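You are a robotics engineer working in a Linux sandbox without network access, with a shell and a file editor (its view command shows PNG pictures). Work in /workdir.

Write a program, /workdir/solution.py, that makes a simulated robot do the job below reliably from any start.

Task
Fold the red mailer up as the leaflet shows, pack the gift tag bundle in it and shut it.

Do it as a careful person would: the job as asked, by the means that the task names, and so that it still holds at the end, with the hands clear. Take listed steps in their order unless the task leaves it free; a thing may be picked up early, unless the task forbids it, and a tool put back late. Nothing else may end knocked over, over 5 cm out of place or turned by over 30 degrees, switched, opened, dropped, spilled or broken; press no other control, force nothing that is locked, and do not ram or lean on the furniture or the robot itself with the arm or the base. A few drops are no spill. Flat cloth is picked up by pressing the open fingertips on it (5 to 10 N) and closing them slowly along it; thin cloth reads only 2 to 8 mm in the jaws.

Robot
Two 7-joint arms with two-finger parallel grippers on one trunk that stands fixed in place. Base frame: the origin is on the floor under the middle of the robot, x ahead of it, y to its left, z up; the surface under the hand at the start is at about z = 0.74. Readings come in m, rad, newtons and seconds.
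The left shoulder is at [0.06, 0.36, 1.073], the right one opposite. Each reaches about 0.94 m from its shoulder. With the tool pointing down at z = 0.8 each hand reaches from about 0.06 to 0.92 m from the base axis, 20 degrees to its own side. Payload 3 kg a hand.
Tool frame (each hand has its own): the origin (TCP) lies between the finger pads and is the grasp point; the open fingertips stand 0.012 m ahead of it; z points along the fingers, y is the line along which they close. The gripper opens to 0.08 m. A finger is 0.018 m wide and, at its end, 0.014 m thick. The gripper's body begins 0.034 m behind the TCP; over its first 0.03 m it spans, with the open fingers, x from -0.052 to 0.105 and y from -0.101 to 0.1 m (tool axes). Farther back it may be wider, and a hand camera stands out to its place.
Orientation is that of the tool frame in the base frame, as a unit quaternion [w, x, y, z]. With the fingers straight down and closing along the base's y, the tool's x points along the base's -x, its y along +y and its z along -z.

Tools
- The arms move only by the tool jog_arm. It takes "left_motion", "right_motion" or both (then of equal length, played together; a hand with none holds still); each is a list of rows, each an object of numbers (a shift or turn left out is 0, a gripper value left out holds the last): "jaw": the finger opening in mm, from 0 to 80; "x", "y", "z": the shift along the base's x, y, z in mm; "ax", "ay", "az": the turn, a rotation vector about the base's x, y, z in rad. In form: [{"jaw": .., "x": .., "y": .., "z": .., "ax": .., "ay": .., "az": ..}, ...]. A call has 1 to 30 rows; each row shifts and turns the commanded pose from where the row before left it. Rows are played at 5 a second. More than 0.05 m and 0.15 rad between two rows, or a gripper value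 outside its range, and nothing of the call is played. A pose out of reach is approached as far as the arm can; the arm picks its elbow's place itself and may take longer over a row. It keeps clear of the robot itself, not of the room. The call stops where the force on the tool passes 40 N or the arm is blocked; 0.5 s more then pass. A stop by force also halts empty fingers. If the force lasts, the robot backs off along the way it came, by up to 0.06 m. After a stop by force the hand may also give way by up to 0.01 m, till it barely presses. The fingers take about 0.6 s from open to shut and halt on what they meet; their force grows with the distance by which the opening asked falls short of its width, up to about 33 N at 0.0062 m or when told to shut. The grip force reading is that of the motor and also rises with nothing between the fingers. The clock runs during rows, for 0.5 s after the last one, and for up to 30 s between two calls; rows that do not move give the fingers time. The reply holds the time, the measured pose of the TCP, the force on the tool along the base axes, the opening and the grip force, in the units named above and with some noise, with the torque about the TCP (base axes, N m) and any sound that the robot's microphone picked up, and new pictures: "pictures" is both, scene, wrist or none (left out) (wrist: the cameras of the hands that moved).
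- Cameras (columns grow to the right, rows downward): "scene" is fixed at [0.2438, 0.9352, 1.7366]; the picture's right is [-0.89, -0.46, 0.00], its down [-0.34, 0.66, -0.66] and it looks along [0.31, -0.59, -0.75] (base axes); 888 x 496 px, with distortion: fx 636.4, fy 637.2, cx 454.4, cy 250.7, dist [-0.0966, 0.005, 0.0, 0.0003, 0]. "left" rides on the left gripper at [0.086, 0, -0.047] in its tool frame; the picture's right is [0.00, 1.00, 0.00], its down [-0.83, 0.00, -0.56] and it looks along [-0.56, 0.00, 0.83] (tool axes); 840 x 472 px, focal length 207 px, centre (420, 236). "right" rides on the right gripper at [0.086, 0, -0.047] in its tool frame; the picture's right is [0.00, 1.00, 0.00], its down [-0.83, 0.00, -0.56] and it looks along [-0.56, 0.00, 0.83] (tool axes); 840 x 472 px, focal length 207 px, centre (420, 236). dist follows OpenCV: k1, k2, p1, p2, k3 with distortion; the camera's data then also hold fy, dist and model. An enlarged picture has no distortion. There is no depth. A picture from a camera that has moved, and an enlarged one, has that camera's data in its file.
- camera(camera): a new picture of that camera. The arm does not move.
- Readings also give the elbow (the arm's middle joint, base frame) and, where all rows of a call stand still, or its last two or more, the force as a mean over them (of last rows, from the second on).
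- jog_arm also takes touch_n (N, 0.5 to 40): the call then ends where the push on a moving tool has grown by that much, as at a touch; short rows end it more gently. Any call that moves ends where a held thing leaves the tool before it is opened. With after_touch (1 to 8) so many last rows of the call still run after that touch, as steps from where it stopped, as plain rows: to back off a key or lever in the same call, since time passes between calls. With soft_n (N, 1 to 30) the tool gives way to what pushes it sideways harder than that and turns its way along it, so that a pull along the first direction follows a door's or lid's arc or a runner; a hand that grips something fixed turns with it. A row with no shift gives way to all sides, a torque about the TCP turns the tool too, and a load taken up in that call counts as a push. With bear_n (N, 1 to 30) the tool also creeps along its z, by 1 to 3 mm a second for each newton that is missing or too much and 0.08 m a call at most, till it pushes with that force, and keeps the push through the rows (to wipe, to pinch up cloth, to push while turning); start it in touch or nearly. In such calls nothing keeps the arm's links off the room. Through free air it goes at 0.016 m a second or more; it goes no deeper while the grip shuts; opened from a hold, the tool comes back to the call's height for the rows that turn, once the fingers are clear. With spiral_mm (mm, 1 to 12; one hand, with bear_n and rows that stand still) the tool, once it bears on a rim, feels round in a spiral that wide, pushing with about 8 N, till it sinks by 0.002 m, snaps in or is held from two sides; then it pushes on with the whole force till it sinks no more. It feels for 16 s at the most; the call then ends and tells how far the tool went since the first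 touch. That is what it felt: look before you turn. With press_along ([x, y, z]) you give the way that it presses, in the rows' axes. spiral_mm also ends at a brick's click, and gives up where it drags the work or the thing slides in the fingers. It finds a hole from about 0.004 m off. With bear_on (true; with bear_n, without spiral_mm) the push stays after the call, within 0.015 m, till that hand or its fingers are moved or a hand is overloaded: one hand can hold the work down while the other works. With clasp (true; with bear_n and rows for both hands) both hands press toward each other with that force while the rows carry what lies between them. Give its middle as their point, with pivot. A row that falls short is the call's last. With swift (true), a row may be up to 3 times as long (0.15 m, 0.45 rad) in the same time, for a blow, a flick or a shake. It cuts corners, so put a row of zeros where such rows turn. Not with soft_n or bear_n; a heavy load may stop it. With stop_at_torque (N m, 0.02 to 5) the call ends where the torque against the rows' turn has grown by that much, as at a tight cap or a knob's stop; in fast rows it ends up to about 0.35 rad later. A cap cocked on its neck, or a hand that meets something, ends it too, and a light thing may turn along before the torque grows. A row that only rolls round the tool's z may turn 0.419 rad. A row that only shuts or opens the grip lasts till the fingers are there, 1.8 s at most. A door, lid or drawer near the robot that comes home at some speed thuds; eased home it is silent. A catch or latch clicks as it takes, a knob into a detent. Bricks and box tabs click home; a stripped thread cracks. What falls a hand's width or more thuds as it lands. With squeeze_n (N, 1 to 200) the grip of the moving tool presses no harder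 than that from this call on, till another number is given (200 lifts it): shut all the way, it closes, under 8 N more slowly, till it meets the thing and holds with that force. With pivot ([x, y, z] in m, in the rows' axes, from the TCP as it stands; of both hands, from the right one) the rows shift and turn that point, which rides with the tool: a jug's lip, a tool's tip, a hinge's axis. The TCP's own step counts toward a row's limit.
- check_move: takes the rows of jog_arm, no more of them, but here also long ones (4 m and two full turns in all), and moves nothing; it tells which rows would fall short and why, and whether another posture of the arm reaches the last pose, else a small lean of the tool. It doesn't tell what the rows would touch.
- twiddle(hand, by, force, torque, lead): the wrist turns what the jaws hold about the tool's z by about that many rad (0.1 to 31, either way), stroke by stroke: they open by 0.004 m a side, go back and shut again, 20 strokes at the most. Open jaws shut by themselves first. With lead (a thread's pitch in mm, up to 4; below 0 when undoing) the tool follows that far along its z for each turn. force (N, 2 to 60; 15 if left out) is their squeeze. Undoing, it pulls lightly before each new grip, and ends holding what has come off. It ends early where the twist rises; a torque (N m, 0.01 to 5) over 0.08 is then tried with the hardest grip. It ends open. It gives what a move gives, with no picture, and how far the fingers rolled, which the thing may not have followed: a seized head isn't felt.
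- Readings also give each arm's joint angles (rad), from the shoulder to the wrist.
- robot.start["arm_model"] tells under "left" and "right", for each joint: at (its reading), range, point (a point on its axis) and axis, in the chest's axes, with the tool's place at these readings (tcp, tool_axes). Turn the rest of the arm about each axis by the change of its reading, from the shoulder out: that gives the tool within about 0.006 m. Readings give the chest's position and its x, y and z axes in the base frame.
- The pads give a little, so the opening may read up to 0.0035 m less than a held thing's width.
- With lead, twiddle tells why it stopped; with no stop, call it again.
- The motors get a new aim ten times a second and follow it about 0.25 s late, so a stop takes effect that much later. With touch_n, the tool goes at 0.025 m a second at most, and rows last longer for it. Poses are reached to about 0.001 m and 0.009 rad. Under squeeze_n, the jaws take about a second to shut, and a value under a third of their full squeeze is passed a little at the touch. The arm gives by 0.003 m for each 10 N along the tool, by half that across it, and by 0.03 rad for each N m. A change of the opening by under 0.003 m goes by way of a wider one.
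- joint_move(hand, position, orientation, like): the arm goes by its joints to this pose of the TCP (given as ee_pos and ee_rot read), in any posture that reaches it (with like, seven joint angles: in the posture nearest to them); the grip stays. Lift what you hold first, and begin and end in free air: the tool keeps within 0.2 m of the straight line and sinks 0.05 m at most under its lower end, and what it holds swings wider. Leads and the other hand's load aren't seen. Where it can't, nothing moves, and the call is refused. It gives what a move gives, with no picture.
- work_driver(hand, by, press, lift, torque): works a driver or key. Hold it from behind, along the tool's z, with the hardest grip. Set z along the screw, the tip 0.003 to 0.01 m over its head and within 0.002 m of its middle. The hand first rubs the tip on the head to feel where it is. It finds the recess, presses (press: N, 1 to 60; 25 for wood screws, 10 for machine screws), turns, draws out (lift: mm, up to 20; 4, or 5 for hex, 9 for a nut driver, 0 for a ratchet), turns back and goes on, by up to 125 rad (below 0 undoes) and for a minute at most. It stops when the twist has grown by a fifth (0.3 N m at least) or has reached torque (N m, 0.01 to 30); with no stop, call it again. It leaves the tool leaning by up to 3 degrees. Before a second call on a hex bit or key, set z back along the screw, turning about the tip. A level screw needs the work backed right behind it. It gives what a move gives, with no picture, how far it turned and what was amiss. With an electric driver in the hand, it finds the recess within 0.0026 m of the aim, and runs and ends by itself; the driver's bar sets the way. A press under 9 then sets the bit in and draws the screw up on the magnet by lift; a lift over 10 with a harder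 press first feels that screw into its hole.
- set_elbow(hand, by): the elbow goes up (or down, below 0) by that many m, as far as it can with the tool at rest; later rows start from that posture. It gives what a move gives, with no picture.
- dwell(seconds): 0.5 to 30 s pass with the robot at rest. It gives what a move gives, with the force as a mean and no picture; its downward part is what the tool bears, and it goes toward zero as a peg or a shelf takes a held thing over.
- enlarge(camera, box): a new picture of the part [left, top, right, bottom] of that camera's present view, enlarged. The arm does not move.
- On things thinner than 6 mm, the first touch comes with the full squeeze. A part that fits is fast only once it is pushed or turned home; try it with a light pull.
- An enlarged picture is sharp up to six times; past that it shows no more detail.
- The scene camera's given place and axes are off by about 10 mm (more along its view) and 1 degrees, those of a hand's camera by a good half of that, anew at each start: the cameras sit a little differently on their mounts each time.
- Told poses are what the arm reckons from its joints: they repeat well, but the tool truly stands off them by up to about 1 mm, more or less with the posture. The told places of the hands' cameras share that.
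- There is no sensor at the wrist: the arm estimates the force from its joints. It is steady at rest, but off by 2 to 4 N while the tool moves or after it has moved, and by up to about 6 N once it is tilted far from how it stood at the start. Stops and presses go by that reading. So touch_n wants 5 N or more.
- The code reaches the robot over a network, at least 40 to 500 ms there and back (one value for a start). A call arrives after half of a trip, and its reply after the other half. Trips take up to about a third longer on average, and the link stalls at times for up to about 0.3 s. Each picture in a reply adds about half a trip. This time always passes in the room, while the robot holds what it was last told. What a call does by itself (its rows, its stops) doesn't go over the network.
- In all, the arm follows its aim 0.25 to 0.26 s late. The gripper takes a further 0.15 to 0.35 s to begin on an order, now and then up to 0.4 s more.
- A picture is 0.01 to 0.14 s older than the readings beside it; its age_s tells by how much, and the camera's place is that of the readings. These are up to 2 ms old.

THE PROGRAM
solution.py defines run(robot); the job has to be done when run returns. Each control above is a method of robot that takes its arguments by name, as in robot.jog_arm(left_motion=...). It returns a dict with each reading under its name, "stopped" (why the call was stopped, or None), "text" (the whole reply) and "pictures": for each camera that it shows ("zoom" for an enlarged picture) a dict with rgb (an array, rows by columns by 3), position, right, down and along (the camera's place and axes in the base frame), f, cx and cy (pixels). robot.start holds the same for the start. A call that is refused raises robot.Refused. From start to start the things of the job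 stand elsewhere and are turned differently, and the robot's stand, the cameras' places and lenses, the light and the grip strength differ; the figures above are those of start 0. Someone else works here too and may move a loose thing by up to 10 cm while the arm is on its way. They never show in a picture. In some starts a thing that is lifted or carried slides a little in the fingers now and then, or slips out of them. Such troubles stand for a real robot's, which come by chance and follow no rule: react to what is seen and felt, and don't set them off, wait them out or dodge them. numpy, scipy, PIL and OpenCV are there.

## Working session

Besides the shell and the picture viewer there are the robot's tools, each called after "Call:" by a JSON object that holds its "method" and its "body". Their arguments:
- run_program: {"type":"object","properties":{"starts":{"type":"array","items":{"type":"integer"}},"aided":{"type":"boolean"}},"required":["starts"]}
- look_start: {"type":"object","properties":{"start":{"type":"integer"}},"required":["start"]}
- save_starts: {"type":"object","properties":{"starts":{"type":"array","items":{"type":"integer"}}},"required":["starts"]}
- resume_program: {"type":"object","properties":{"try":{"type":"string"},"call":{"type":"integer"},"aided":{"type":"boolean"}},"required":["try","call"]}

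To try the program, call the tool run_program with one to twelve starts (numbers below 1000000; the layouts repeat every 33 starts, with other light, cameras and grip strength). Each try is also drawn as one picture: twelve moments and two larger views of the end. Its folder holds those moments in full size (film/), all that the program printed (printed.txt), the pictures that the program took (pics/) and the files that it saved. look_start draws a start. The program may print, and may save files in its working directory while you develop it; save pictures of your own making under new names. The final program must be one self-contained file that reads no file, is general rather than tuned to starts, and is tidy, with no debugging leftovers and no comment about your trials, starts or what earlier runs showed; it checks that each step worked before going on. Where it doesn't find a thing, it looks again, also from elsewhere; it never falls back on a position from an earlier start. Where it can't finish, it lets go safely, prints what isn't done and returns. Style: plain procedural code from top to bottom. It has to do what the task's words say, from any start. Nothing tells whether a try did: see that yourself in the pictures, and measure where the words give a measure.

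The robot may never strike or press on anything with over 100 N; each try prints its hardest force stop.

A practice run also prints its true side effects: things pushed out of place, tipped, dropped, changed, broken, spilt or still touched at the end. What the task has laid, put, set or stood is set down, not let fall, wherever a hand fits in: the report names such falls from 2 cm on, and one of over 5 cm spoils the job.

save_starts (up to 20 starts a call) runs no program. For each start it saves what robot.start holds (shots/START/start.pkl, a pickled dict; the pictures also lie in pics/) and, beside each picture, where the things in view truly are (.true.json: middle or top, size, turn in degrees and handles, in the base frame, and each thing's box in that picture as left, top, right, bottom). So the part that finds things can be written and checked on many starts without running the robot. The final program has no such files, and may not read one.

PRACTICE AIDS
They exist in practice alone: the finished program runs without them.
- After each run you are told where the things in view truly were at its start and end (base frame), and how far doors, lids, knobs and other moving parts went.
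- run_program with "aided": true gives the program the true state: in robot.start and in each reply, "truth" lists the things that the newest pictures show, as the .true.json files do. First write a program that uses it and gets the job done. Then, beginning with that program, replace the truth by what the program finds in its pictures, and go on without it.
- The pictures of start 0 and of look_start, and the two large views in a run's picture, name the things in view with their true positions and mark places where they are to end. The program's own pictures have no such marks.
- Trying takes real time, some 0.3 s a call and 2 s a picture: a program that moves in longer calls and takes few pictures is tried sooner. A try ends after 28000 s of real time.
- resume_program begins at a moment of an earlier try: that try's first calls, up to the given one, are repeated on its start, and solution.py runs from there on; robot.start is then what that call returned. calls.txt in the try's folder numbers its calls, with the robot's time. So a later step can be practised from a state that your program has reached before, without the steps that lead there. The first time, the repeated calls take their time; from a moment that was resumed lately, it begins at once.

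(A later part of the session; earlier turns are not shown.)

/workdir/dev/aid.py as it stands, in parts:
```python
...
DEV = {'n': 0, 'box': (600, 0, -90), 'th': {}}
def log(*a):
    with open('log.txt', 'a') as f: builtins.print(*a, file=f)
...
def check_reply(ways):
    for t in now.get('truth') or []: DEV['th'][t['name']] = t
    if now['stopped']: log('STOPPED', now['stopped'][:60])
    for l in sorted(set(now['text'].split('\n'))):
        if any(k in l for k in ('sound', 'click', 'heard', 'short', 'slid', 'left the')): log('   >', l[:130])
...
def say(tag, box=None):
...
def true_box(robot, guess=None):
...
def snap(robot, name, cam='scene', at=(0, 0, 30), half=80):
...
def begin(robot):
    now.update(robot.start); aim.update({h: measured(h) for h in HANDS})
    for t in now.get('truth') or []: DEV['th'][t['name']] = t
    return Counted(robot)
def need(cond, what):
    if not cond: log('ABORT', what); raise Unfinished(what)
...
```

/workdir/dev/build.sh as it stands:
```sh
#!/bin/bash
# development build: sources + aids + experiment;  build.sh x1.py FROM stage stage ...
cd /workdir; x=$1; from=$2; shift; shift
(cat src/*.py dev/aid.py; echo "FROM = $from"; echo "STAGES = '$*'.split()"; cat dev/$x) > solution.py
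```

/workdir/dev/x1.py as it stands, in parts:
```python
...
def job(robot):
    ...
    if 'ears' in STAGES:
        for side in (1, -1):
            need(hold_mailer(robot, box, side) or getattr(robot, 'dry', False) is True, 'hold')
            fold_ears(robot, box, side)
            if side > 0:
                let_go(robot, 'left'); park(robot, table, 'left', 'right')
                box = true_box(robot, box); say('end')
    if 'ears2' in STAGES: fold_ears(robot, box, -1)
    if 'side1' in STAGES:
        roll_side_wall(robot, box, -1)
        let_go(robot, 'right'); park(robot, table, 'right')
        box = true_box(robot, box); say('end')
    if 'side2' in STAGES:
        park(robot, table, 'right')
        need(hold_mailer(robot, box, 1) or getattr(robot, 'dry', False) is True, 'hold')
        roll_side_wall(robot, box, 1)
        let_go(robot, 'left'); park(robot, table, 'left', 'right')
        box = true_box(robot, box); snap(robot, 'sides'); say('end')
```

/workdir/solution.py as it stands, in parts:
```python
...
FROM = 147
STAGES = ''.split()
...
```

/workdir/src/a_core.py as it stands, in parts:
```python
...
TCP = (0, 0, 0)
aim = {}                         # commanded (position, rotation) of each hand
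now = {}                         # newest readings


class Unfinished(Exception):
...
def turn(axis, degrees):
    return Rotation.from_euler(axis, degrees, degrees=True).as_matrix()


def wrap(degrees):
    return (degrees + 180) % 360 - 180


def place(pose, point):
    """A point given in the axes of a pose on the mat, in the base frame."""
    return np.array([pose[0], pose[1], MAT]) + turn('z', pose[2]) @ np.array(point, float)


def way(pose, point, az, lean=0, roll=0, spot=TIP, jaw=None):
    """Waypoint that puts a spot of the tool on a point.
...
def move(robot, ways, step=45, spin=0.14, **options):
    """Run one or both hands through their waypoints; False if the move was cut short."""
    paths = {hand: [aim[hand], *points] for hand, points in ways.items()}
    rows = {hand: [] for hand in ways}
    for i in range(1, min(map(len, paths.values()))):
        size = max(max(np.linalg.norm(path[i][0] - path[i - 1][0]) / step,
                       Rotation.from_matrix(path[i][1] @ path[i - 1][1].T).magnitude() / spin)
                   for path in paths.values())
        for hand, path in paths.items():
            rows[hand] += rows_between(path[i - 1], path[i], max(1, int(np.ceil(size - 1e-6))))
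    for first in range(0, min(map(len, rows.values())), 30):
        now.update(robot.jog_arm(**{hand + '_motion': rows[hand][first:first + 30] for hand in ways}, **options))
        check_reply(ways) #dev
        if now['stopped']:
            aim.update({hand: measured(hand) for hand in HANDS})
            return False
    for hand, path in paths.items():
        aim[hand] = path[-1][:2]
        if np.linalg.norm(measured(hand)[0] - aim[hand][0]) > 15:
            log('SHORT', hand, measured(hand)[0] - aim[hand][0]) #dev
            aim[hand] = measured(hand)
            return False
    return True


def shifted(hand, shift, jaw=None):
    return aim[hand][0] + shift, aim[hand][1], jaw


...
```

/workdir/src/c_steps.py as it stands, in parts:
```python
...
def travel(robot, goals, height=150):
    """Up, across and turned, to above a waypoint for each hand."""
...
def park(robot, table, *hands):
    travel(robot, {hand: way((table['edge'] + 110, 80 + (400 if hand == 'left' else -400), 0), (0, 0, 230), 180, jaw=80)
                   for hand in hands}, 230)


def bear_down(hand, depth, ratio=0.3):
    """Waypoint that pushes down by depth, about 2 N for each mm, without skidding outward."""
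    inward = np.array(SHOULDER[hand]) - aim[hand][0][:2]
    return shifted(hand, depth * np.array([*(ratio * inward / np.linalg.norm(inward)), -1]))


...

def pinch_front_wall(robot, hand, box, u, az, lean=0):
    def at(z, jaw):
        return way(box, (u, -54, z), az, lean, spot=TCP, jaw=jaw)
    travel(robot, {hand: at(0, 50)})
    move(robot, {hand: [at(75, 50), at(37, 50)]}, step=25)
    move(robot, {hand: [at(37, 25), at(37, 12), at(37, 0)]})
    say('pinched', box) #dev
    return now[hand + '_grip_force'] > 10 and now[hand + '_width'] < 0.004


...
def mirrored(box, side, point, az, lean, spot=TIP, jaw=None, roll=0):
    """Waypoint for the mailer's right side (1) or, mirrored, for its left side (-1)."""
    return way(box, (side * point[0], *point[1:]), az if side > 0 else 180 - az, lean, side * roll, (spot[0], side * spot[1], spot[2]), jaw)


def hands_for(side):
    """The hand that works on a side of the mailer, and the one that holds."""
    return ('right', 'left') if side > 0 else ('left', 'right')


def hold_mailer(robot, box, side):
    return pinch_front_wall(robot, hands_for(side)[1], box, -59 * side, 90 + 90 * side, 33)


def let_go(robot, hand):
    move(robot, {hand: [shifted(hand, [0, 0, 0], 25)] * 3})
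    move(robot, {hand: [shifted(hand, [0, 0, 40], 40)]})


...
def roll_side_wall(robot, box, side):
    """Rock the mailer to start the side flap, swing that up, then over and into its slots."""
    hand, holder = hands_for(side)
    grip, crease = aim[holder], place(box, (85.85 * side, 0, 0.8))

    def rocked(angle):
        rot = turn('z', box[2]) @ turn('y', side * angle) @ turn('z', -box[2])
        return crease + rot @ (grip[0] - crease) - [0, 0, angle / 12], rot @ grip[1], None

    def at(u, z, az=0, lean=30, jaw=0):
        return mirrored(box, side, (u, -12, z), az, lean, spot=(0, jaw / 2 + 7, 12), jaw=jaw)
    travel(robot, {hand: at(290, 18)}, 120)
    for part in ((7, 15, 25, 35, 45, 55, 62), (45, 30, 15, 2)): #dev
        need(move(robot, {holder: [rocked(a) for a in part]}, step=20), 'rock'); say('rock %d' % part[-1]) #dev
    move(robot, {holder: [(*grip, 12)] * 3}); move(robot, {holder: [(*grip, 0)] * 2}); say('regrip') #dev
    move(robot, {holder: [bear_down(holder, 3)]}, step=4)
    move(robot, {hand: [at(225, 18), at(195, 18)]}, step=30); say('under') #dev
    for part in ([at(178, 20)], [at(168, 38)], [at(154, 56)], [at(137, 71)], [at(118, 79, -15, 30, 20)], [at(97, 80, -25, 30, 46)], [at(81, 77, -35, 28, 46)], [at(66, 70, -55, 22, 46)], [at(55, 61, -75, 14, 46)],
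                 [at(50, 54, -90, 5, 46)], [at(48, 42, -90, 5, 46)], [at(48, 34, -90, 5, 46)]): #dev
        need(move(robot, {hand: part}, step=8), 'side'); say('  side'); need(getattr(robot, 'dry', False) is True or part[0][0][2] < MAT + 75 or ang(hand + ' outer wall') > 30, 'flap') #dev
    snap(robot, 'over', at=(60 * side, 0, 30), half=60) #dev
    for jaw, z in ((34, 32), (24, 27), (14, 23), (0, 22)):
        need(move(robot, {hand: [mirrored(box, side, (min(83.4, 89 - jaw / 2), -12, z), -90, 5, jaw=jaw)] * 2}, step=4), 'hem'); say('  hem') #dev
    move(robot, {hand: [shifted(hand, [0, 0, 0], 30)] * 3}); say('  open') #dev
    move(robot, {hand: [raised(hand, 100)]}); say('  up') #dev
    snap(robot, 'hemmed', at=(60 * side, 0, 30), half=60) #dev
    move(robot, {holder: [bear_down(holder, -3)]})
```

Call:
{"method": "resume_program", "body": {"try": "036_start15", "call": 147, "aided": true}}

```text
start 15: the program ran to its end; ended at 298 s after 20 calls; force stops 0; side effects: none; picture: runs/038_start15/film.png
truly, at the start (base frame, m): red mailer middle [0.595, 0.052, 0.741], turned -17.0 degrees; gift tag bundle middle [0.664, -0.204, 0.751], turned 82.0 degrees; red mailer inside top [0.596, 0.056, 0.742], turned -17.0 degrees; red mailer lid middle [0.64, 0.201, 0.741], turned to -0.0 degrees (shut 90.0, open 0.0); red mailer back wall middle [0.618, 0.127, 0.741], turned to -0.0 degrees (shut 90.0, open 0.0); red mailer left lid wing middle [0.549, 0.231, 0.741], turned to 0.0 degrees (shut 90.0, open 0.0); red mailer left back ear middle [0.515, 0.156, 0.741], turned to 0.0 degrees (shut 90.0, open 0.0); red mailer tuck flap middle [0.662, 0.272, 0.741], turned to -0.0 degrees (shut 90.0, open 0.0); red mailer right lid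 wing middle [0.733, 0.175, 0.741], turned to 0.0 degrees (shut 90.0, open 0.0); red mailer right back ear middle [0.719, 0.094, 0.741], turned to 0.0 degrees (shut 90.0, open 0.0); red mailer left outer wall middle [0.489, 0.084, 0.741], turned to -0.0 degrees (shut 90.0, open 0.0); red mailer left wall top middle [0.463, 0.092, 0.741], turned to 0.0 degrees (shut 90.0, open 0.0); red mailer left inner wall middle [0.437, 0.1, 0.741], turned to 0.0 degrees (shut 90.0, open 0.0); red mailer right outer wall middle [0.701, 0.02, 0.741], turned to -0.0 degrees (shut 90.0, open 0.0); red mailer front wall middle [0.572, -0.023, 0.741], turned to 0.0 degrees (shut 90.0, open 0.0); red mailer right wall top middle [0.727, 0.012, 0.741], turned to 0.0 degrees (shut 90.0, open 0.0)
truly, at the end (base frame, m): red mailer middle [0.639, 0.072, 0.741], turned -90.0 degrees; gift tag bundle middle [0.664, -0.204, 0.751], turned 82.0 degrees; red mailer inside top [0.643, 0.072, 0.742], turned -90.0 degrees; red mailer left wall top middle [0.639, 0.155, 0.791], turned to 88.4 degrees (shut 90.0, open 0.0); red mailer left inner wall middle [0.639, 0.153, 0.767], turned to 91.4 degrees (shut 90.0, open 0.0); red mailer left outer wall middle [0.639, 0.158, 0.766], turned to 89.5 degrees (shut 90.0, open 0.0); red mailer left lid wing middle [0.693, 0.167, 0.845], turned to 0.1 degrees (shut 90.0, open 0.0); red mailer left front ear middle [0.609, 0.155, 0.765], turned to 89.5 degrees (shut 90.0, open 0.0); red mailer left back ear middle [0.669, 0.155, 0.764], turned to 89.5 degrees (shut 90.0, open 0.0); red mailer tuck flap middle [0.694, 0.071, 0.918], turned to 0.3 degrees (shut 90.0, open 0.0); red mailer lid middle [0.692, 0.071, 0.843], turned to -3.1 degrees (shut 90.0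, open 0.0); red mailer front wall middle [0.585, 0.072, 0.766], turned to 89.6 degrees (shut 90.0, open 0.0); red mailer back wall middle [0.692, 0.071, 0.766], turned to 91.5 degrees (shut 90.0, open 0.0); red mailer right lid wing middle [0.692, -0.025, 0.845], turned to -0.1 degrees (shut 90.0, open 0.0); red mailer right front ear middle [0.608, -0.015, 0.765], turned to 82.2 degrees (shut 90.0, open 0.0); red mailer right back ear middle [0.669, -0.017, 0.764], turned to 77.0 degrees (shut 90.0, open 0.0)
truly, parts that move: red mailer lid turns from 90 (shut) to 0 (open) degrees: -0 at the start, -11.2 to 3.5 on the way, -3.1 at the end; red mailer back wall turns from 90 (shut) to 0 (open) degrees: -0 at the start, -0 to 91.5 on the way, 91.5 at the end; red mailer left lid wing turns from 90 (shut) to 0 (open) degrees: 0 at the start, 0 to 0.1 on the way, 0.1 at the end; red mailer left back ear turns from 90 (shut) to 0 (open) degrees: 0 at the start, 0 to 89.5 on the way, 89.5 at the end; red mailer tuck flap turns from 90 (shut) to 0 (open) degrees: -0 at the start, -0.9 to 0.3 on the way, 0.3 at the end; red mailer right lid wing turns from 90 (shut) to 0 (open) degrees: 0 at the start, -0.1 to 0 on the way, -0.1 at the end; red mailer right back ear turns from 90 (shut) to 0 (open) degrees: 0 at the start, 0 to 77 on the way, 77 at the end; red mailer left outer wall turns from 90 (shut) to 0 (open) degrees: -0 at the start, -0 to 90 on the way, 89.5 at the end
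```

```bash
cd /workdir; d=$(ls -d runs/*|tail -1); cat $d/log.txt|cut -c1-420
```

```text
start #147 t=272 L[-82.6 -11.5 24.3] f[1 -0 2] R[53.5 -52.8 26.3] f[2 -2 6] w1.8 | bwa=81 fwa=90 l=-11 lfe=89 liwa=100 lowa=89 lwat=70 rbe=77 rfe=82 [-0.1 1.0 1.0] y0 t0
z8 #149 t=275 L[-82.8 -12.1 7.7] f[1 -1 2] R[53.4 -52.8 26.3] f[2 -1 6] w1.8 | bwa=82 fwa=90 l=-11 lfe=90 liwa=109 lowa=90 lwat=66 rbe=77 rfe=82 [-0.1 1.0 1.0] y0 t0
down #150 t=276 L[-82.6 -11.7 6.9] f[0 0 13] R[53.5 -52.9 26.3] f[2 -0 6] w1.8 | bwa=82 fwa=90 l=-11 lfe=90 liwa=103 lowa=89 lwat=72 rbe=77 rfe=82 [-0.1 1.0 1.0] y0 t0
light #151 t=278 L[-84.0 -11.8 6.8] f[2 1 11] w6.3 R[53.4 -52.9 26.3] f[2 0 5] w1.8 | bwa=83 fwa=90 l=-11 lfe=90 liwa=106 lowa=90 lwat=74 rbe=77 rfe=82 [-0.1 1.0 1.0] y0 t0
['arm_model', 'chest axes', 'chest position', "left joints allow a turn about the tool's z of", 'left_ee_pos', 'left_ee_rot', 'left_elbow', 'left_grip_force', 'left_joint angles', 'left_mean force', 'left_width', 'left_wrist_force', 'left_wrist_torque', 'pictures', 'right_ee_pos', 'right_ee_rot', 'right_elbow', 'right_grip_force', 'right_joint angles', 'right_mean force', 'right_width', 'right_wrist_force', 'right_wr
let go #153 t=281 L[-84.0 -11.8 6.8] f[-0 -0 11] w6.3 R[53.2 -54.4 63.4] f[1 -0 -1] | bwa=83 fwa=90 l=-11 lfe=90 liwa=106 lowa=90 lwat=75 rbe=77 rfe=82 [-0.1 0.0 1.0] y0 t0
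over #154 t=284 L[-84.1 -12.1 6.7] f[-0 -1 13] w6.3 R[55.1 103.8 169.9] f[1 -1 -1] | bwa=83 fwa=90 l=-11 lfe=90 liwa=105 lowa=90 lwat=75 rbe=77 rfe=82 [-0.1 0.0 1.0] y0 t0
pull #155 t=285 L[-84.1 -12.2 6.7] f[0 -1 12] w6.3 R[54.9 58.8 169.1] f[1 1 0] | bwa=83 fwa=90 l=-9 lfe=90 liwa=105 lowa=90 lwat=75 rbe=77 rfe=82 [-0.1 0.0 1.0] y0 t0
pull #156 t=286 L[-84.1 -12.2 6.7] f[0 -0 11] w6.3 R[54.7 38.3 169.2] f[1 -1 -1] | bwa=88 fwa=90 l=-7 lfe=90 liwa=105 lowa=90 lwat=76 rbe=77 rfe=82 [-0.1 0.0 1.0] y0 t0
pull #157 t=287 L[-84.1 -12.2 6.7] f[0 -1 12] w6.3 R[55.0 18.1 169.2] f[2 -0 -0] | bwa=92 fwa=90 l=-4 lfe=90 liwa=105 lowa=90 lwat=76 rbe=77 rfe=82 [-0.1 0.0 1.0] y0 t0
pull #158 t=288 L[-84.1 -12.2 6.7] f[0 -0 12] w6.3 R[55.0 3.7 168.5] f[1 -2 -1] | bwa=92 fwa=90 l=3 lfe=90 liwa=104 lowa=90 lwat=76 rbe=77 rfe=82 [-0.1 0.0 1.0] y0 t0
down #159 t=289 L[-84.0 -12.2 6.6] f[1 -1 18] w6.3 R[54.9 3.3 168.8] f[0 -1 0] | bwa=92 fwa=90 l=3 lfe=90 liwa=104 lowa=90 lwat=76 rbe=77 rfe=82 [-0.1 0.0 1.0] y0 t0
      None None
down #160 t=290 L[-84.2 -12.1 5.8] f[-1 -1 23] w6.3 R[54.8 3.3 168.9] f[0 -0 -0] | bwa=92 fwa=90 l=4 lfe=90 liwa=95 lowa=90 lwat=86 rbe=77 rfe=82 [-0.1 0.0 1.0] y0 t0
      None None
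   > heard: click, click
down #161 t=291 L[-84.1 -12.1 5.6] f[-1 -2 28] w6.3 R[54.9 3.2 168.9] f[0 -1 -1] | bwa=92 fwa=90 l=3 lfe=90 liwa=92 lowa=90 lwat=88 rbe=77 rfe=82 [-0.1 0.0 2.0] y0 t1
      None None
shut #162 t=293 L[-84.1 -12.1 5.6] f[-1 -2 28] w6.3 R[54.7 3.1 169.1] f[0 -1 -1] | bwa=92 fwa=90 l=3 lfe=90 liwa=92 lowa=90 lwat=89 rbe=77 rfe=82 [-0.1 0.0 2.0] y0 t1
t: 292.7
left_ee_pos: [0.6268, 0.1551, 0.7576]
left_ee_rot: [0.006, 0.001, 1.0, -0.003]
left_wrist_force: [-2.0, 0.6, 27.8]
left_mean force: [-1.81, 0.54, 27.79]
left_wrist_torque: [-0.06, -0.04, 0.0]
left_width: 0.0063
left_grip_force: 13.5
left_joint angles: [0.483, 0.688, -0.127, 1.981, 0.183, 0.471, 0.22]
left_elbow: [0.2979, 0.247, 1.2649]
right_ee_pos: [0.6421, 0.0085, 0.9183]
right_ee_rot: [-0.242, 0.664, -0.664, -0.244]
right_wrist_force: [-1.2, -0.5, -1.3]
right_mean force: [-1.28, -0.36, -1.16]
right_wrist_torque: [0.34, -0.18, -0.03]
right_width: 0.0798
right_grip_force: 0.2
right_joint angles: [0.695, 0.543, -0.26, 1.812, 1.166, 0.82, -1.932]
right_elbow: [0.2521, -0.2281, 1.3022]
left joints allow a turn about the tool's z of: [4.538, -2.269]
chest position: [-0.0004, -0.0002, 1.0731]
chest axes: [[1.0, 0.0, 0.0006], [0.0, 1.0, 0.0001], [-0.0006, -0.0001, 1.0]]
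off #163 t=294 L[-84.1 -12.1 5.5] f[-1 -1 27] w6.3 R[54.2 58.3 226.6] f[2 -0 -1] | bwa=92 fwa=90 l=-3 lfe=90 liwa=92 lowa=90 lwat=89 rbe=77 rfe=82 [-0.1 0.0 2.0] y0 t1
open #164 t=296 L[-84.5 -11.7 5.7] f[0 -2 3] R[55.2 58.5 226.8] f[1 0 -2] | bwa=92 fwa=90 l=-3 lfe=90 liwa=91 lowa=90 lwat=89 rbe=77 rfe=82 [-1.1 0.0 1.0] y0 t0
up #165 t=298 L[-83.5 -12.2 79.3] f[0 -1 0] R[55.2 58.8 226.6] f[1 -0 -1] | bwa=92 fwa=90 l=-3 lfe=90 liwa=91 lowa=90 lwat=88 rbe=77 rfe=82 [-1.1 0.0 1.0] y0 t0
end #167 t=298 L[-83.5 -12.2 79.3] f[0 -1 0] R[55.2 58.8 226.6] f[1 -0 -1] | bwa=92 fwa=90 l=-3 lbe=90 lfe=90 liwa=91 lowa=90 lwat=88 rbe=77 rfe=82 [-1.1 0.0 1.0] y0 t0
```

```bash
cd /workdir; python - <<'E'
s=open('src/c_steps.py').read()
i=s.index("    for jaw, z in ((34, 32)")
s=s[:i]+'''    for jaw, z in ((34, 32), (24, 27), (14, 23)):
        need(move(robot, {hand: [mirrored(box, side, (89 - jaw / 2, -12, z), -90, 5, jaw=jaw)] * 2}, step=4), 'hem'); say('  hem') #dev
    move(robot, {holder: [bear_down(holder, -3)]})


def lock_side_wall(robot, box, side, first):
    """Press the ridge down with the palm, the wall between the pads, until both tabs click."""
    hand, holder = hands_for(side)

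    def astride(z, jaw):
        return mirrored(box, side, (83, -12, z), -90, 0, jaw=jaw)

    def lid(u, v, z):
        return mirrored(box, -side, (u, v, z), 0, 40, jaw=80)

    def persist(points, **options):
        return move(robot, {hand: points}, **options) or move(robot, {hand: points}, **options)
    heard.clear()
    persist([astride(14, 12), astride(8, 12)], step=4)
    persist([bear_down(hand, 7)], step=3); say('down') #dev
    persist([shifted(hand, turn('z', box[2]) @ [side, 0, 0], 0)] * 3, squeeze_n=10); say('light') #dev
    if first:
        let_go(robot, holder)
        move(robot, {holder: [lid(90, -40, 120), lid(70, 0, 225), lid(55, 105, 225), lid(55, 105, 172)]})
        move(robot, {holder: [lid(55, 14, 172)]}, step=15); say('pull') #dev
    for _ in range(6):
        if heard.count('click') >= 2 or now[hand + '_wrist_force'][2] > 31:
            break
        persist([bear_down(hand, 2.5)], step=3); say('down') #dev
    if first:
        move(robot, {holder: [lid(55, 60, 172), lid(55, 60, 230)]})
    else:
        let_go(robot, holder)
    persist([astride(8, 24)] * 3, squeeze_n=200)
    persist([astride(100, 30)]); say('up') #dev
    return heard.count('click') >= 2
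'''
open('src/c_steps.py','w').write(s)
s=open('src/a_core.py').read()
s=s.replace("""now = {}                         # newest readings
""","""now = {}                         # newest readings
heard = []                       # sounds picked up since the list was last cleared
""")
s=s.replace("""        check_reply(ways) #dev
""","""        check_reply(ways) #dev
        heard.extend(word.strip() for line in now['text'].splitlines() if line.startswith('heard:') for word in line[6:].split(','))
""")
open('src/a_core.py','w').write(s)
s=open('dev/x1.py').read()
i=s.index("    if 'side1' in STAGES:")
s=s[:i]+'''    if 'side1' in STAGES:
        roll_side_wall(robot, box, -1)
        log('locked', lock_side_wall(robot, box, -1, True))
    if 'side2' in STAGES:
        park(robot, table, 'left', 'right')
        box = true_box(robot, box); say('end')
        need(hold_mailer(robot, box, 1) or getattr(robot, 'dry', False) is True, 'hold')
        roll_side_wall(robot, box, 1)
        log('locked', lock_side_wall(robot, box, 1, False))
        park(robot, table, 'left', 'right')
        box = true_box(robot, box); snap(robot, 'sides'); say('end')
'''
open('dev/x1.py','w').write(s)
E
grep -n "heard" runs/038_start15/printed.txt | head -2; dev/build.sh x1.py 167 side2
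```

```text
(no output)
```

Call:
{"method": "resume_program", "body": {"try": "038_start15", "call": 167, "aided": true}}

```text
start 15: the program ran to its end; ended at 370 s after 51 calls; force stops 2, the hardest at 42 N; side effects: none; picture: runs/039_start15/film.png
truly, at the start (base frame, m): red mailer middle [0.595, 0.052, 0.741], turned -17.0 degrees; gift tag bundle middle [0.664, -0.204, 0.751], turned 82.0 degrees; red mailer inside top [0.596, 0.056, 0.742], turned -17.0 degrees; red mailer lid middle [0.64, 0.201, 0.741], turned to -0.0 degrees (shut 90.0, open 0.0); red mailer back wall middle [0.618, 0.127, 0.741], turned to -0.0 degrees (shut 90.0, open 0.0); red mailer left lid wing middle [0.549, 0.231, 0.741], turned to 0.0 degrees (shut 90.0, open 0.0); red mailer left back ear middle [0.515, 0.156, 0.741], turned to 0.0 degrees (shut 90.0, open 0.0); red mailer tuck flap middle [0.662, 0.272, 0.741], turned to -0.0 degrees (shut 90.0, open 0.0); red mailer right lid wing middle [0.733, 0.175, 0.741], turned to 0.0 degrees (shut 90.0, open 0.0); red mailer right back ear middle [0.719, 0.094, 0.741], turned to 0.0 degrees (shut 90.0, open 0.0); red mailer left outer wall middle [0.489, 0.084, 0.741], turned to -0.0 degrees (shut 90.0, open 0.0); red mailer left wall top middle [0.463, 0.092, 0.741], turned to 0.0 degrees (shut 90.0, open 0.0); red mailer left inner wall middle [0.437, 0.1, 0.741], turned to 0.0 degrees (shut 90.0, open 0.0); red mailer right outer wall middle [0.701, 0.02, 0.741], turned to -0.0 degrees (shut 90.0, open 0.0); red mailer front wall middle [0.572, -0.023, 0.741], turned to 0.0 degrees (shut 90.0, open 0.0); red mailer right wall top middle [0.727, 0.012, 0.741], turned to 0.0 degrees (shut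 90.0, open 0.0)
truly, at the end (base frame, m): red mailer middle [0.63, 0.041, 0.741], turned -81.0 degrees; gift tag bundle middle [0.742, -0.183, 0.751], turned 89.0 degrees; red mailer inside top [0.634, 0.041, 0.742], turned -81.0 degrees; red mailer right wall top middle [0.648, -0.075, 0.782], turned to 58.1 degrees (shut 90.0, open 0.0); brush tree middle [0.612, 0.735, 0.78], turned -90.0 degrees; red mailer right inner wall middle [0.644, -0.051, 0.791], turned to 54.4 degrees (shut 90.0, open 0.0); red mailer right front ear middle [0.613, -0.048, 0.765], turned to 86.8 degrees (shut 90.0, open 0.0); reindeer hind leg middle [0.602, -0.59, 0.754], turned -90.0 degrees; red mailer right outer wall middle [0.646, -0.06, 0.76], turned to 50.4 degrees (shut 90.0, open 0.0); red mailer right lid wing middle [0.708, -0.044, 0.845], turned to -0.1 degrees (shut 90.0, open 0.0); brush tree middle [0.697, 0.725, 0.78], turned -90.0 degrees; red mailer right back ear middle [0.675, -0.039, 0.766], turned to 84.0 degrees (shut 90.0, open 0.0); red mailer left lid wing middle [0.678, 0.146, 0.845], turned to 0.1 degrees (shut 90.0, open 0.0); reindeer foreleg middle [0.602, -0.647, 0.754], turned -90.0 degrees; red mailer front wall middle [0.577, 0.032, 0.766], turned to 89.5 degrees (shut 90.0, open 0.0); red mailer left wall top middle [0.616, 0.124, 0.791], turned to 87.7 degrees (shut 90.0, open 0.0)
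truly, parts that move: red mailer lid turns from 90 (shut) to 0 (open) degrees: -0 at the start, -11.2 to 3.5 on the way, -3.5 at the end; red mailer back wall turns from 90 (shut) to 0 (open) degrees: -0 at the start, -0 to 91.5 on the way, 85.9 at the end; red mailer left lid wing turns from 90 (shut) to 0 (open) degrees: 0 at the start, 0 to 0.1 on the way, 0.1 at the end; red mailer left back ear turns from 90 (shut) to 0 (open) degrees: 0 at the start, 0 to 89.5 on the way, 89.4 at the end; red mailer tuck flap turns from 90 (shut) to 0 (open) degrees: -0 at the start, -0.9 to 0.3 on the way, 0.3 at the end; red mailer right lid wing turns from 90 (shut) to 0 (open) degrees: 0 at the start, -0.1 to 0 on the way, -0.1 at the end; red mailer right back ear turns from 90 (shut) to 0 (open) degrees: 0 at the start, 0 to 90.1 on the way, 84 at the end; red mailer left outer wall turns from 90 (shut) to 0 (open) degrees: -0 at the start, -0 to 90 on the way, 89.4 at the end
```

```bash
cd /workdir; d=$(ls -d runs/*|tail -1); cat $d/log.txt|sed -E 's/ l(be|fe|iwa|owa|wat)=(8[89]|9[012])//g'|cut -c1-200
```

```text
true box [638.6 71.5 -90.4] 
true box [638.7 71.7 -90.3] off [0.1 0.1 0.0]
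end #171 t=304 | rbe=77 rfe=82 [-0.3 0.3 1.0] y0 t0
pinched #174 t=311 L[-53.2 -54.4 26.7] f[0 0 1] w1.8 | bwa=92 fwa=90 l=-3 rbe=77 rfe=82 [-1.3 -0.7 1.0] y0 t0
rock 62 #176 t=317 L[43.1 -53.4 133.9] f[-4 -1 6] w1.8 R[289.4 -5.9 109.4] f[2 0 -1] w0.0 | bwa=87 fwa=89 l=-3 rfe=88 rowa=61 [46.7 0.6 76.0] y1 t60
rock 2 #177 t=319 L[-52.1 -54.1 31.7] f[-2 -0 -0] w1.8 R[289.6 -5.6 109.2] f[1 1 -2] w0.0 | bwa=87 fwa=90 l=-3 rbe=78 rfe=84 rowa=26 [0.7 0.3 5.0] y0 t1
regrip #179 t=322 L[-53.1 -54.8 26.9] f[-0 0 -1] w1.8 R[289.7 -5.7 109.2] f[1 1 -1] w0.0 | bwa=87 fwa=90 l=-4 rbe=77 rfe=84 rowa=25 [-0.3 -0.7 1.0] y0 t0
under #181 t=324 L[-53.3 -54.9 26.9] f[1 -1 6] w1.8 R[194.9 -5.2 17.1] f[1 -0 -1] w0.0 | bwa=87 fwa=90 rbe=77 rfe=84 rowa=25 rwat=1 [-0.3 -0.7 1.0] y0 t0
  side #182 t=326 L[-53.3 -54.9 26.9] f[2 -0 6] w1.8 R[177.9 -5.6 19.4] f[1 0 -1] w0.0 | bwa=87 fwa=90 rbe=77 rfe=84 rowa=25 rwat=1 [-1.3 -0.7 1.0] y0 t0
  side #183 t=327 L[-53.4 -54.9 26.9] f[2 -0 6] w1.8 R[167.8 -5.1 37.9] f[2 0 -1] w0.0 | bwa=86 fwa=90 rbe=79 rfe=85 riwa=4 rowa=32 rwat=4 [-1.3 -0.7 1.0] y0 t0
  side #184 t=328 L[-53.4 -54.9 26.9] f[1 -1 6] w1.8 R[153.8 -5.3 56.3] f[2 -0 -1] w0.0 | bwa=86 fwa=90 rbe=83 rfe=86 riwa=3 rowa=45 rwat=3 [-1.3 -0.7 1.0] y0 t0
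  side #185 t=329 L[-53.5 -54.8 26.9] f[1 -1 5] w1.8 R[136.7 -5.3 71.0] f[3 0 -2] w0.0 | bwa=86 fwa=90 rbe=85 rfe=87 riwa=4 rowa=57 rwat=4 [-1.3 -0.7 1.0] y0 t0
  side #186 t=331 L[-53.5 -54.8 26.9] f[1 -1 6] w1.8 R[122.4 4.1 79.1] f[2 -0 -0] | bwa=86 fwa=90 rbe=87 rfe=88 riwa=4 rowa=71 rwat=5 [-1.3 -0.7 1.0] y0 t0
  side #187 t=332 L[-53.6 -54.8 26.9] f[1 -1 7] w1.8 R[109.7 14.5 80.2] f[3 0 -1] | bwa=86 fwa=90 rbe=89 rfe=89 riwa=4 rowa=86 rwat=4 [-1.3 -0.7 1.0] y0 t0
  side #188 t=333 L[-53.6 -54.7 26.9] f[1 -1 7] w1.8 R[98.8 12.0 77.2] f[3 0 -1] | fwa=90 l=-4 rbe=90 rfe=90 riwa=12 rowa=90 rwat=15 [-1.3 -0.7 1.0] y0 t0
  side #189 t=334 L[-53.6 -54.4 27.1] f[1 0 8] w1.8 R[90.8 5.0 71.0] f[3 2 -1] | fwa=90 l=-4 rbe=90 rfe=90 riwa=12 rowa=90 rwat=41 [-1.3 0.3 1.0] y1 t0
  side #190 t=336 L[-53.7 -54.5 27.1] f[-1 -0 8] w1.8 R[84.0 -4.5 61.5] f[1 2 -0] | fwa=90 l=-4 rbe=90 rfe=90 riwa=10 rowa=90 rwat=69 [-1.3 0.3 1.0] y0 t0
  side #191 t=337 L[-53.7 -54.5 27.1] f[-1 -1 9] w1.8 R[80.0 -13.1 54.1] f[1 2 0] | bwa=86 fwa=90 rbe=90 rfe=90 riwa=10 rowa=90 rwat=79 [-1.3 -0.7 1.0] y0 t0
  side #192 t=338 L[-53.7 -54.5 27.1] f[-1 -1 8] w1.8 R[78.1 -12.4 42.1] f[-0 1 1] | bwa=86 fwa=90 rbe=90 rfe=90 riwa=10 rowa=90 rwat=102 [-1.3 -0.7 1.0] y0 t0
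  side #193 t=339 L[-53.7 -54.6 27.1] f[-1 0 9] w1.8 R[78.2 -12.3 34.7] f[0 2 2] | bwa=86 fwa=90 rbe=90 rfe=90 riwa=22 rowa=90 rwat=103 [-1.3 -0.7 1.0] y0 t0
  hem #196 t=341 L[-53.7 -54.5 27.1] f[-1 0 10] w1.8 R[72.1 -12.6 31.9] f[2 2 2] | bwa=86 fwa=90 l=-4 rbe=90 rfe=90 riwa=26 rowa=90 rwat=103 [-1.3 -0.7 1.0] y0 t0
  hem #197 t=342 L[-53.7 -54.6 27.1] f[-2 1 8] w1.8 R[76.9 -12.2 27.3] f[-1 -0 1] | bwa=86 fwa=90 l=-4 rbe=90 rfe=90 riwa=47 rowa=90 rwat=103 [-1.3 -0.7 1.0] y0 t0
  hem #198 t=344 L[-53.3 -54.6 27.0] f[-1 1 9] w1.8 R[79.5 -11.9 25.7] f[-4 1 4] w12.6 | bwa=86 fwa=90 l=-4 rbe=89 rfe=90 riwa=73 rowa=90 rwat=92 [-1.3 -0.7 1.0] y0 t0
SHORT right [ 3.   3.9 15.8]
STOPPED stopped in row 6 (right hand): the force on the tool passed 
down #202 t=350 L[-51.4 -54.9 26.9] f[-0 0 1] w1.8 R[81.5 -11.7 6.5] f[-0 1 -0] w13.3 | bwa=86 fwa=90 l=-4 rbe=89 rfe=89 riwa=91 rowa=89 rwat=80 [0.7 -0.7 1.0] y0 t0
light #203 t=351 L[-50.8 -54.9 26.8] f[0 0 1] w1.8 R[82.1 -11.9 6.5] f[-2 1 0] w12.9 | bwa=86 fwa=90 l=-4 rbe=89 rfe=89 riwa=92 rowa=89 rwat=80 [1.7 -0.7 1.0] y0 t0
down #204 t=352 L[-50.8 -54.9 26.8] f[1 1 1] w1.8 R[82.1 -11.9 6.5] f[-1 2 4] w12.6 | bwa=86 fwa=90 l=-4 rbe=89 rfe=89 riwa=92 rowa=89 rwat=80 [1.7 -0.7 1.0] y0 t0
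down #205 t=353 L[-50.8 -54.9 26.8] f[1 1 1] w1.8 R[82.2 -11.9 6.5] f[-2 3 8] w12.6 | bwa=86 fwa=90 l=-4 rbe=89 rfe=89 riwa=92 rowa=89 rwat=80 [1.7 -0.7 1.0] y0 t0
down #206 t=354 L[-50.8 -54.9 26.8] f[1 2 1] w1.8 R[82.2 -11.9 6.5] f[0 1 15] w12.6 | bwa=86 fwa=90 l=-4 rbe=89 rfe=89 riwa=92 rowa=89 rwat=80 [1.7 -0.7 1.0] y0 t0
down #207 t=355 L[-50.8 -54.9 26.8] f[1 2 1] w1.8 R[82.2 -11.9 6.4] f[-0 2 18] w12.6 | bwa=86 fwa=90 l=-4 rbe=89 rfe=89 riwa=92 rowa=89 rwat=80 [1.7 -0.7 1.0] y0 t0
down #208 t=356 L[-50.8 -54.9 26.9] f[1 2 1] w1.8 R[82.1 -11.9 6.3] f[-1 0 24] w12.6 | bwa=86 fwa=90 l=-4 rbe=89 rfe=89 riwa=92 rowa=89 rwat=80 [1.7 -0.7 1.0] y0 t0
SHORT right [ 3.6  2.6 14.8]
STOPPED stopped in row 4 (right hand): the force on the tool passed 
down #210 t=358 L[-51.2 -55.1 26.7] f[0 0 1] w1.8 R[81.8 -12.2 6.4] f[1 -1 4] w12.3 | bwa=86 fwa=90 l=-4 rbe=89 rfe=89 riwa=93 rowa=89 rwat=79 [0.7 -0.7 1.0] y0 t0
up #214 t=364 L[-51.3 -54.1 66.2] f[-1 0 1] R[83.1 -11.0 99.1] f[1 0 -0] | bwa=86 fwa=90 rbe=89 rfe=89 riwa=65 rowa=85 rwat=65 [17.7 -13.6 42.0] y2 t27
locked False
true box [629.8 40.7 -81.0] off [-8.9 -30.9 9.3]
end #218 t=369 R[336.6 -183.4 229.5] f[1 2 0] | fwa=90 rbe=84 rfe=87 riwa=54 rowa=50 rwat=58 [-0.2 0.2 1.0] y-0 t0
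```

```bash
cd /workdir; python - <<'E'
s=open('src/c_steps.py').read()
i=s.index("    for jaw, z in ((34, 32)"); j=s.index("    move(robot, {holder: [bear_down(holder, -3)]})")
s=s[:i]+'''    for jaw, z in ((35, 32), (35, 24), (32, 17), (27, 12), (20, 13), (13, 14), (0, 15)):
        move(robot, {hand: [mirrored(box, side, (min(83.6, 88 - jaw / 2), -12, z), -90, 0, jaw=jaw)] * 2}, step=4); say('  hem') #dev
'''+s[j:]
s=s.replace("""    heard.clear()
    persist([astride(14, 12), astride(8, 12)], step=4)
""","""    persist([astride(15, 10)] * 3); say('loose') #dev
    persist([astride(8, 10)], step=4)
""")
s=s.replace("(83, -12, z), -90, 0, jaw=jaw)\n\n    def lid","(83.6, -12, z), -90, 0, jaw=jaw)\n\n    def lid")
s=s.replace("persist([shifted(hand, turn('z', box[2]) @ [side, 0, 0], 0)] * 3, squeeze_n=10)","persist([shifted(hand, [0, 0, 0], 0)] * 3, squeeze_n=10)")
s=s.replace("""    grip, crease = aim[holder]""","""    heard.clear()
    grip, crease = aim[holder]""")
open('src/c_steps.py','w').write(s)
E
cat > dev/x2.py <<'E'
def run(robot):
    robot = begin(robot); DEV['calls'] = FROM
    box = (638.7, 71.7, -90.3); DEV['box'] = box; side = 1; hand = 'right'; holder = 'left'
    move(robot, {holder: [bear_down(holder, 3)]}, step=4)
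    for jaw, z in ((35, 32), (35, 24), (32, 17), (27, 12), (20, 13), (13, 14), (0, 15)):
        move(robot, {hand: [mirrored(box, side, (min(83.6, 88 - jaw / 2), -12, z), -90, 0, jaw=jaw)] * 2}, step=4); say('  hem') #dev
    move(robot, {holder: [bear_down(holder, -3)]})
    log('locked', lock_side_wall(robot, box, 1, False))
    park(robot, dict(edge=390), 'left', 'right')
    box = true_box(robot, box); snap(robot, 'sides'); say('end')
E
dev/build.sh x2.py 193
```

```text
(no output)
```

Call:
{"method": "resume_program", "body": {"try": "039_start15", "call": 193, "aided": true}}

```text
start 15: the program ran to its end; ended at 368 s after 22 calls; force stops 0; side effects: none; picture: runs/040_start15/film.png
truly, at the start (base frame, m): red mailer middle [0.595, 0.052, 0.741], turned -17.0 degrees; gift tag bundle middle [0.664, -0.204, 0.751], turned 82.0 degrees; red mailer inside top [0.596, 0.056, 0.742], turned -17.0 degrees; red mailer lid middle [0.64, 0.201, 0.741], turned to -0.0 degrees (shut 90.0, open 0.0); red mailer back wall middle [0.618, 0.127, 0.741], turned to -0.0 degrees (shut 90.0, open 0.0); red mailer left lid wing middle [0.549, 0.231, 0.741], turned to 0.0 degrees (shut 90.0, open 0.0); red mailer left back ear middle [0.515, 0.156, 0.741], turned to 0.0 degrees (shut 90.0, open 0.0); red mailer tuck flap middle [0.662, 0.272, 0.741], turned to -0.0 degrees (shut 90.0, open 0.0); red mailer right lid wing middle [0.733, 0.175, 0.741], turned to 0.0 degrees (shut 90.0, open 0.0); red mailer right back ear middle [0.719, 0.094, 0.741], turned to 0.0 degrees (shut 90.0, open 0.0); red mailer left outer wall middle [0.489, 0.084, 0.741], turned to -0.0 degrees (shut 90.0, open 0.0); red mailer left wall top middle [0.463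, 0.092, 0.741], turned to 0.0 degrees (shut 90.0, open 0.0); red mailer left inner wall middle [0.437, 0.1, 0.741], turned to 0.0 degrees (shut 90.0, open 0.0); red mailer right outer wall middle [0.701, 0.02, 0.741], turned to -0.0 degrees (shut 90.0, open 0.0); red mailer front wall middle [0.572, -0.023, 0.741], turned to 0.0 degrees (shut 90.0, open 0.0); red mailer right wall top middle [0.727, 0.012, 0.741], turned to 0.0 degrees (shut 90.0, open 0.0)
truly, at the end (base frame, m): red mailer middle [0.638, 0.072, 0.741], turned -90.0 degrees; gift tag bundle middle [0.742, -0.183, 0.751], turned 89.0 degrees; red mailer inside top [0.642, 0.072, 0.742], turned -90.0 degrees; brush tree middle [0.612, 0.735, 0.78], turned -90.0 degrees; reindeer hind leg middle [0.602, -0.59, 0.754], turned -90.0 degrees; brush tree middle [0.697, 0.725, 0.78], turned -90.0 degrees; red mailer right lid wing middle [0.703, -0.024, 0.845], turned to -0.1 degrees (shut 90.0, open 0.0); red mailer right wall top middle [0.638, -0.012, 0.791], turned to 89.6 degrees (shut 90.0, open 0.0); red mailer right front ear middle [0.608, -0.012, 0.765], turned to 89.5 degrees (shut 90.0, open 0.0); red mailer left lid wing middle [0.703, 0.168, 0.845], turned to 0.1 degrees (shut 90.0, open 0.0); red mailer right outer wall middle [0.638, -0.014, 0.766], turned to 89.5 degrees (shut 90.0, open 0.0); red mailer left wall top middle [0.638, 0.156, 0.791], turned to 87.7 degrees (shut 90.0, open 0.0); red mailer right inner wall middle [0.638, -0.01, 0.767], turned to 90.9 degrees (shut 90.0, open 0.0); red mailer left front ear middle [0.608, 0.155, 0.765], turned to 89.5 degrees (shut 90.0, open 0.0); red mailer left outer wall middle [0.638, 0.158, 0.766], turned to 89.4 degrees (shut 90.0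, open 0.0); red mailer right back ear middle [0.67, -0.012, 0.766], turned to 89.4 degrees (shut 90.0, open 0.0)
truly, parts that move: red mailer lid turns from 90 (shut) to 0 (open) degrees: -0 at the start, -3.8 to -0 on the way, -3.8 at the end; red mailer back wall turns from 90 (shut) to 0 (open) degrees: -0 at the start, -0 to 91.5 on the way, 85.9 at the end; red mailer left lid wing turns from 90 (shut) to 0 (open) degrees: 0 at the start, 0 to 0.1 on the way, 0.1 at the end; red mailer left back ear turns from 90 (shut) to 0 (open) degrees: 0 at the start, 0 to 0 on the way, 0 at the end; red mailer tuck flap turns from 90 (shut) to 0 (open) degrees: -0 at the start, -0 to 0.3 on the way, 0.3 at the end; red mailer right lid wing turns from 90 (shut) to 0 (open) degrees: 0 at the start, -0.1 to 0 on the way, -0.1 at the end; red mailer right back ear turns from 90 (shut) to 0 (open) degrees: 0 at the start, 0 to 90.1 on the way, 89.4 at the end; red mailer left outer wall turns from 90 (shut) to 0 (open) degrees: -0 at the start, -0 to 89.5 on the way, 89.4 at the end
```

```bash
cd /workdir; d=$(ls -d runs/*|tail -1); cat $d/log.txt|sed -E 's/ l(be|fe|iwa|owa|wat)=(8[89]|9[012])//g'|cut -c1-200
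```

```text
  hem #195 t=342 L[-53.9 -54.4 26.9] f[-1 -0 16] w1.8 R[70.2 -12.1 32.1] f[0 2 0] | bwa=86 fwa=90 l=-4 rbe=90 rfe=90 riwa=23 rowa=90 rwat=102 [-1.3 -0.7 1.0] y0 t0
  hem #196 t=343 L[-53.9 -54.4 26.9] f[-1 0 16] w1.8 R[70.0 -12.6 23.5] f[1 1 1] | bwa=86 fwa=90 l=-4 rbe=90 rfe=90 riwa=33 rowa=90 rwat=103 [-1.3 -0.7 1.0] y0 t0
  hem #197 t=344 L[-53.9 -54.4 26.9] f[-1 1 15] w1.8 R[71.8 -11.9 16.6] f[-1 1 0] | bwa=86 fwa=90 l=-4 rbe=90 rfe=90 riwa=43 rowa=90 rwat=103 [-1.3 -0.7 1.0] y0 t0
  hem #198 t=346 L[-53.9 -54.4 26.9] f[-1 1 15] w1.8 R[74.0 -12.6 11.3] f[-0 2 0] | bwa=86 fwa=90 l=-4 rbe=90 rfe=90 riwa=52 rowa=90 rwat=102 [-1.3 -0.7 1.0] y0 t0
  hem #199 t=347 L[-53.8 -54.2 26.9] f[-1 1 14] w1.8 R[77.4 -12.2 12.6] f[-1 -0 -0] | bwa=86 fwa=90 l=-4 rbe=89 rfe=90 riwa=61 rowa=90 rwat=101 [-1.3 -0.7 1.0] y0 t0
  hem #200 t=348 L[-52.9 -54.4 26.9] f[0 1 15] w1.8 R[80.1 -12.3 13.2] f[-4 2 -1] | bwa=86 fwa=90 l=-4 rbe=89 rfe=89 riwa=87 rowa=89 rwat=83 [-0.3 -0.7 1.0] y0 t0
  hem #201 t=350 L[-52.4 -54.1 27.0] f[-0 1 13] w1.8 R[84.0 -11.3 14.1] f[1 -1 -0] w5.9 | bwa=86 fwa=89 l=-4 rbe=90 rfe=90 riwa=104 rowa=90 rwat=76 [-0.3 0.3 1.0] y0 t0
loose #203 t=352 L[-52.9 -54.2 26.9] f[-0 -0 8] w1.8 R[83.6 -11.5 14.2] f[1 1 -1] | bwa=86 fwa=90 l=-4 rbe=89 rfe=90 riwa=96 rowa=90 rwat=83 [-0.3 0.3 1.0] y0 t0
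   > heard: click, click
down #205 t=355 L[-52.9 -54.1 26.9] f[-0 1 7] w1.8 R[83.3 -11.8 5.5] f[-1 3 8] | bwa=86 fwa=90 rbe=89 rfe=90 riwa=91 rowa=89 rwat=89 [-0.3 0.3 1.0] y0 t0
light #206 t=357 L[-52.9 -54.2 26.9] f[-0 0 8] w1.8 R[83.2 -11.9 5.5] f[-1 2 8] w6.3 | bwa=86 fwa=90 rbe=90 rfe=90 riwa=91 rowa=90 rwat=90 [-0.3 0.3 1.0] y0 t0
up #210 t=363 L[-53.6 -55.7 63.6] f[-1 -1 1] R[83.1 -12.2 99.2] f[1 1 -1] | fwa=90 l=-4 rbe=89 rfe=90 riwa=91 rowa=90 rwat=90 [-0.3 -0.7 1.0] y0 t0
locked True
true box [638.0 72.0 -90.0] off [-0.7 0.3 0.3]
end #215 t=368 L[-408.6 -137.3 229.1] f[0 0 -1] R[391.9 -137.7 229.7] f[1 2 0] | rbe=89 rfe=90 riwa=91 rowa=90 rwat=90 [0.0 0.0 1.0] y0 t0
```

```bash
cd /workdir; python - <<'E'
s=open('src/c_steps.py').read()
s=s.replace('''def pinch_front_wall(robot, hand, box, u, az, lean=0):
    def at(z, jaw):
        return way(box, (u, -54, z), az, lean, spot=TCP, jaw=jaw)
    travel(robot, {hand: at(0, 50)})
    move(robot, {hand: [at(75, 50), at(37, 50)]}, step=25)
    move(robot, {hand: [at(37, 25), at(37, 12), at(37, 0)]})
''','''def pinch_front_wall(robot, hand, box, u, az, lean=0, height=37, height_over=150):
    def at(z, jaw, v=-54):
        return way(box, (u, v, z), az, lean, spot=TCP, jaw=jaw)
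    travel(robot, {hand: at(0, 50, -75)})
    move(robot, {hand: [at(90, 50, -62), at(height, 50, -60)]}, step=25)
    move(robot, {hand: [at(height, 25), at(height, 12), at(height, 0)]})
'''.replace(', height_over=150',''))
s+='''

def fold_wing(robot, box, side):
    """Swing a lid wing far past square with one fingertip; the holder's body backs the lid."""
    hand = hands_for(side)[0]

    def at(u, v, z=102):
        return mirrored(box, side, (u, v, z), 0, 62, spot=(0, 40, 12), jaw=80)

    def on(angle, radius=31):
        ahead = 13.5 * np.clip((angle - 80) / 30, 0, 1)
        return at(77.5 + radius * np.cos(np.radians(angle)) + 4, 57 - radius * np.sin(np.radians(angle)) - ahead)
    travel(robot, {hand: at(165, 88, 170)})
    move(robot, {hand: [at(165, 88), at(110, 88)]}, step=25); say('behind') #dev
    for part in ((0, 20), (40, 60), (80, 100), (120,), (135,), (145,)): #dev
        need(move(robot, {hand: [on(a) for a in part]}, step=7), 'wing'); say('  wing %d' % part[-1]) #dev
    move(robot, {hand: [on(120), on(100), at(115, 10), at(165, 10)]}, step=14); say('  off') #dev


def move_bundle(robot, bundle, pose, floor):
    """Take the bundle across its width and set it down on a pose, its length along the yaw."""
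    def at(where, z, jaw=None):
        return way(where, (0, 0, z), 180, 4, jaw=jaw)
    source = (*bundle[:2], wrap(2 * bundle[2]) / 2)
    travel(robot, {'right': at(source, 0, 80)})
    move(robot, {'right': [at(source, 50), at(source, 9)]}, step=20)
    move(robot, {'right': [at(source, 9, 55)] * 2 + [at(source, 9, 0)] * 2}, squeeze_n=15); say('gripped') #dev
    travel(robot, {'right': at(pose, 0)}, 110); say('over') #dev
    move(robot, {'right': [at(pose, floor + 25)]}, step=25)
    move(robot, {'right': [at(pose, floor + 8.5)]}, step=6); say('down') #dev
    move(robot, {'right': [at(pose, floor + 8.5, 66)] * 3}, squeeze_n=200)
    move(robot, {'right': [at(pose, 120)]}); say('left') #dev
'''
open('src/c_steps.py','w').write(s)
s=open('dev/x1.py').read()
s+='''    if 'pack' in STAGES:
        now.update(robot.camera(camera='scene'))
        b = [t for t in now['truth'] if t['name'] == 'gift tag bundle'][0]; log(b)
        move_bundle(robot, (b['centre'][0] * 1000, b['centre'][1] * 1000, b['yaw']), (*place(box, (0, 1, 0))[:2], box[2] + 90), 1.6)
        park(robot, table, 'right'); snap(robot, 'packed')
    if 'wings' in STAGES:
        for side in (1, -1):
            hand, holder = hands_for(side)
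            need(pinch_front_wall(robot, holder, box, -22 * side, 90 + 90 * side, 0, 41), 'hold')
            fold_wing(robot, box, side)
            snap(robot, 'wing', at=(0, 30, 80), half=90)
            if side > 0:
                let_go(robot, holder); park(robot, table, 'left', 'right')
        park(robot, table, 'left')
        goal = (edge + 170, 40, 0)
        move(robot, {'right': [way(pose, (22, -54, 42), 0, spot=TCP) for pose in np.linspace(box, goal, 7)]}, step=20)
        let_go(robot, 'right'); park(robot, table, 'right')
        box = true_box(robot, goal); say('end'); snap(robot, 'turned', at=(0, 30, 80), half=90)
'''
open('dev/x1.py','w').write(s)
E
dev/build.sh x1.py 215 pack wings
```

```text
(no output)
```

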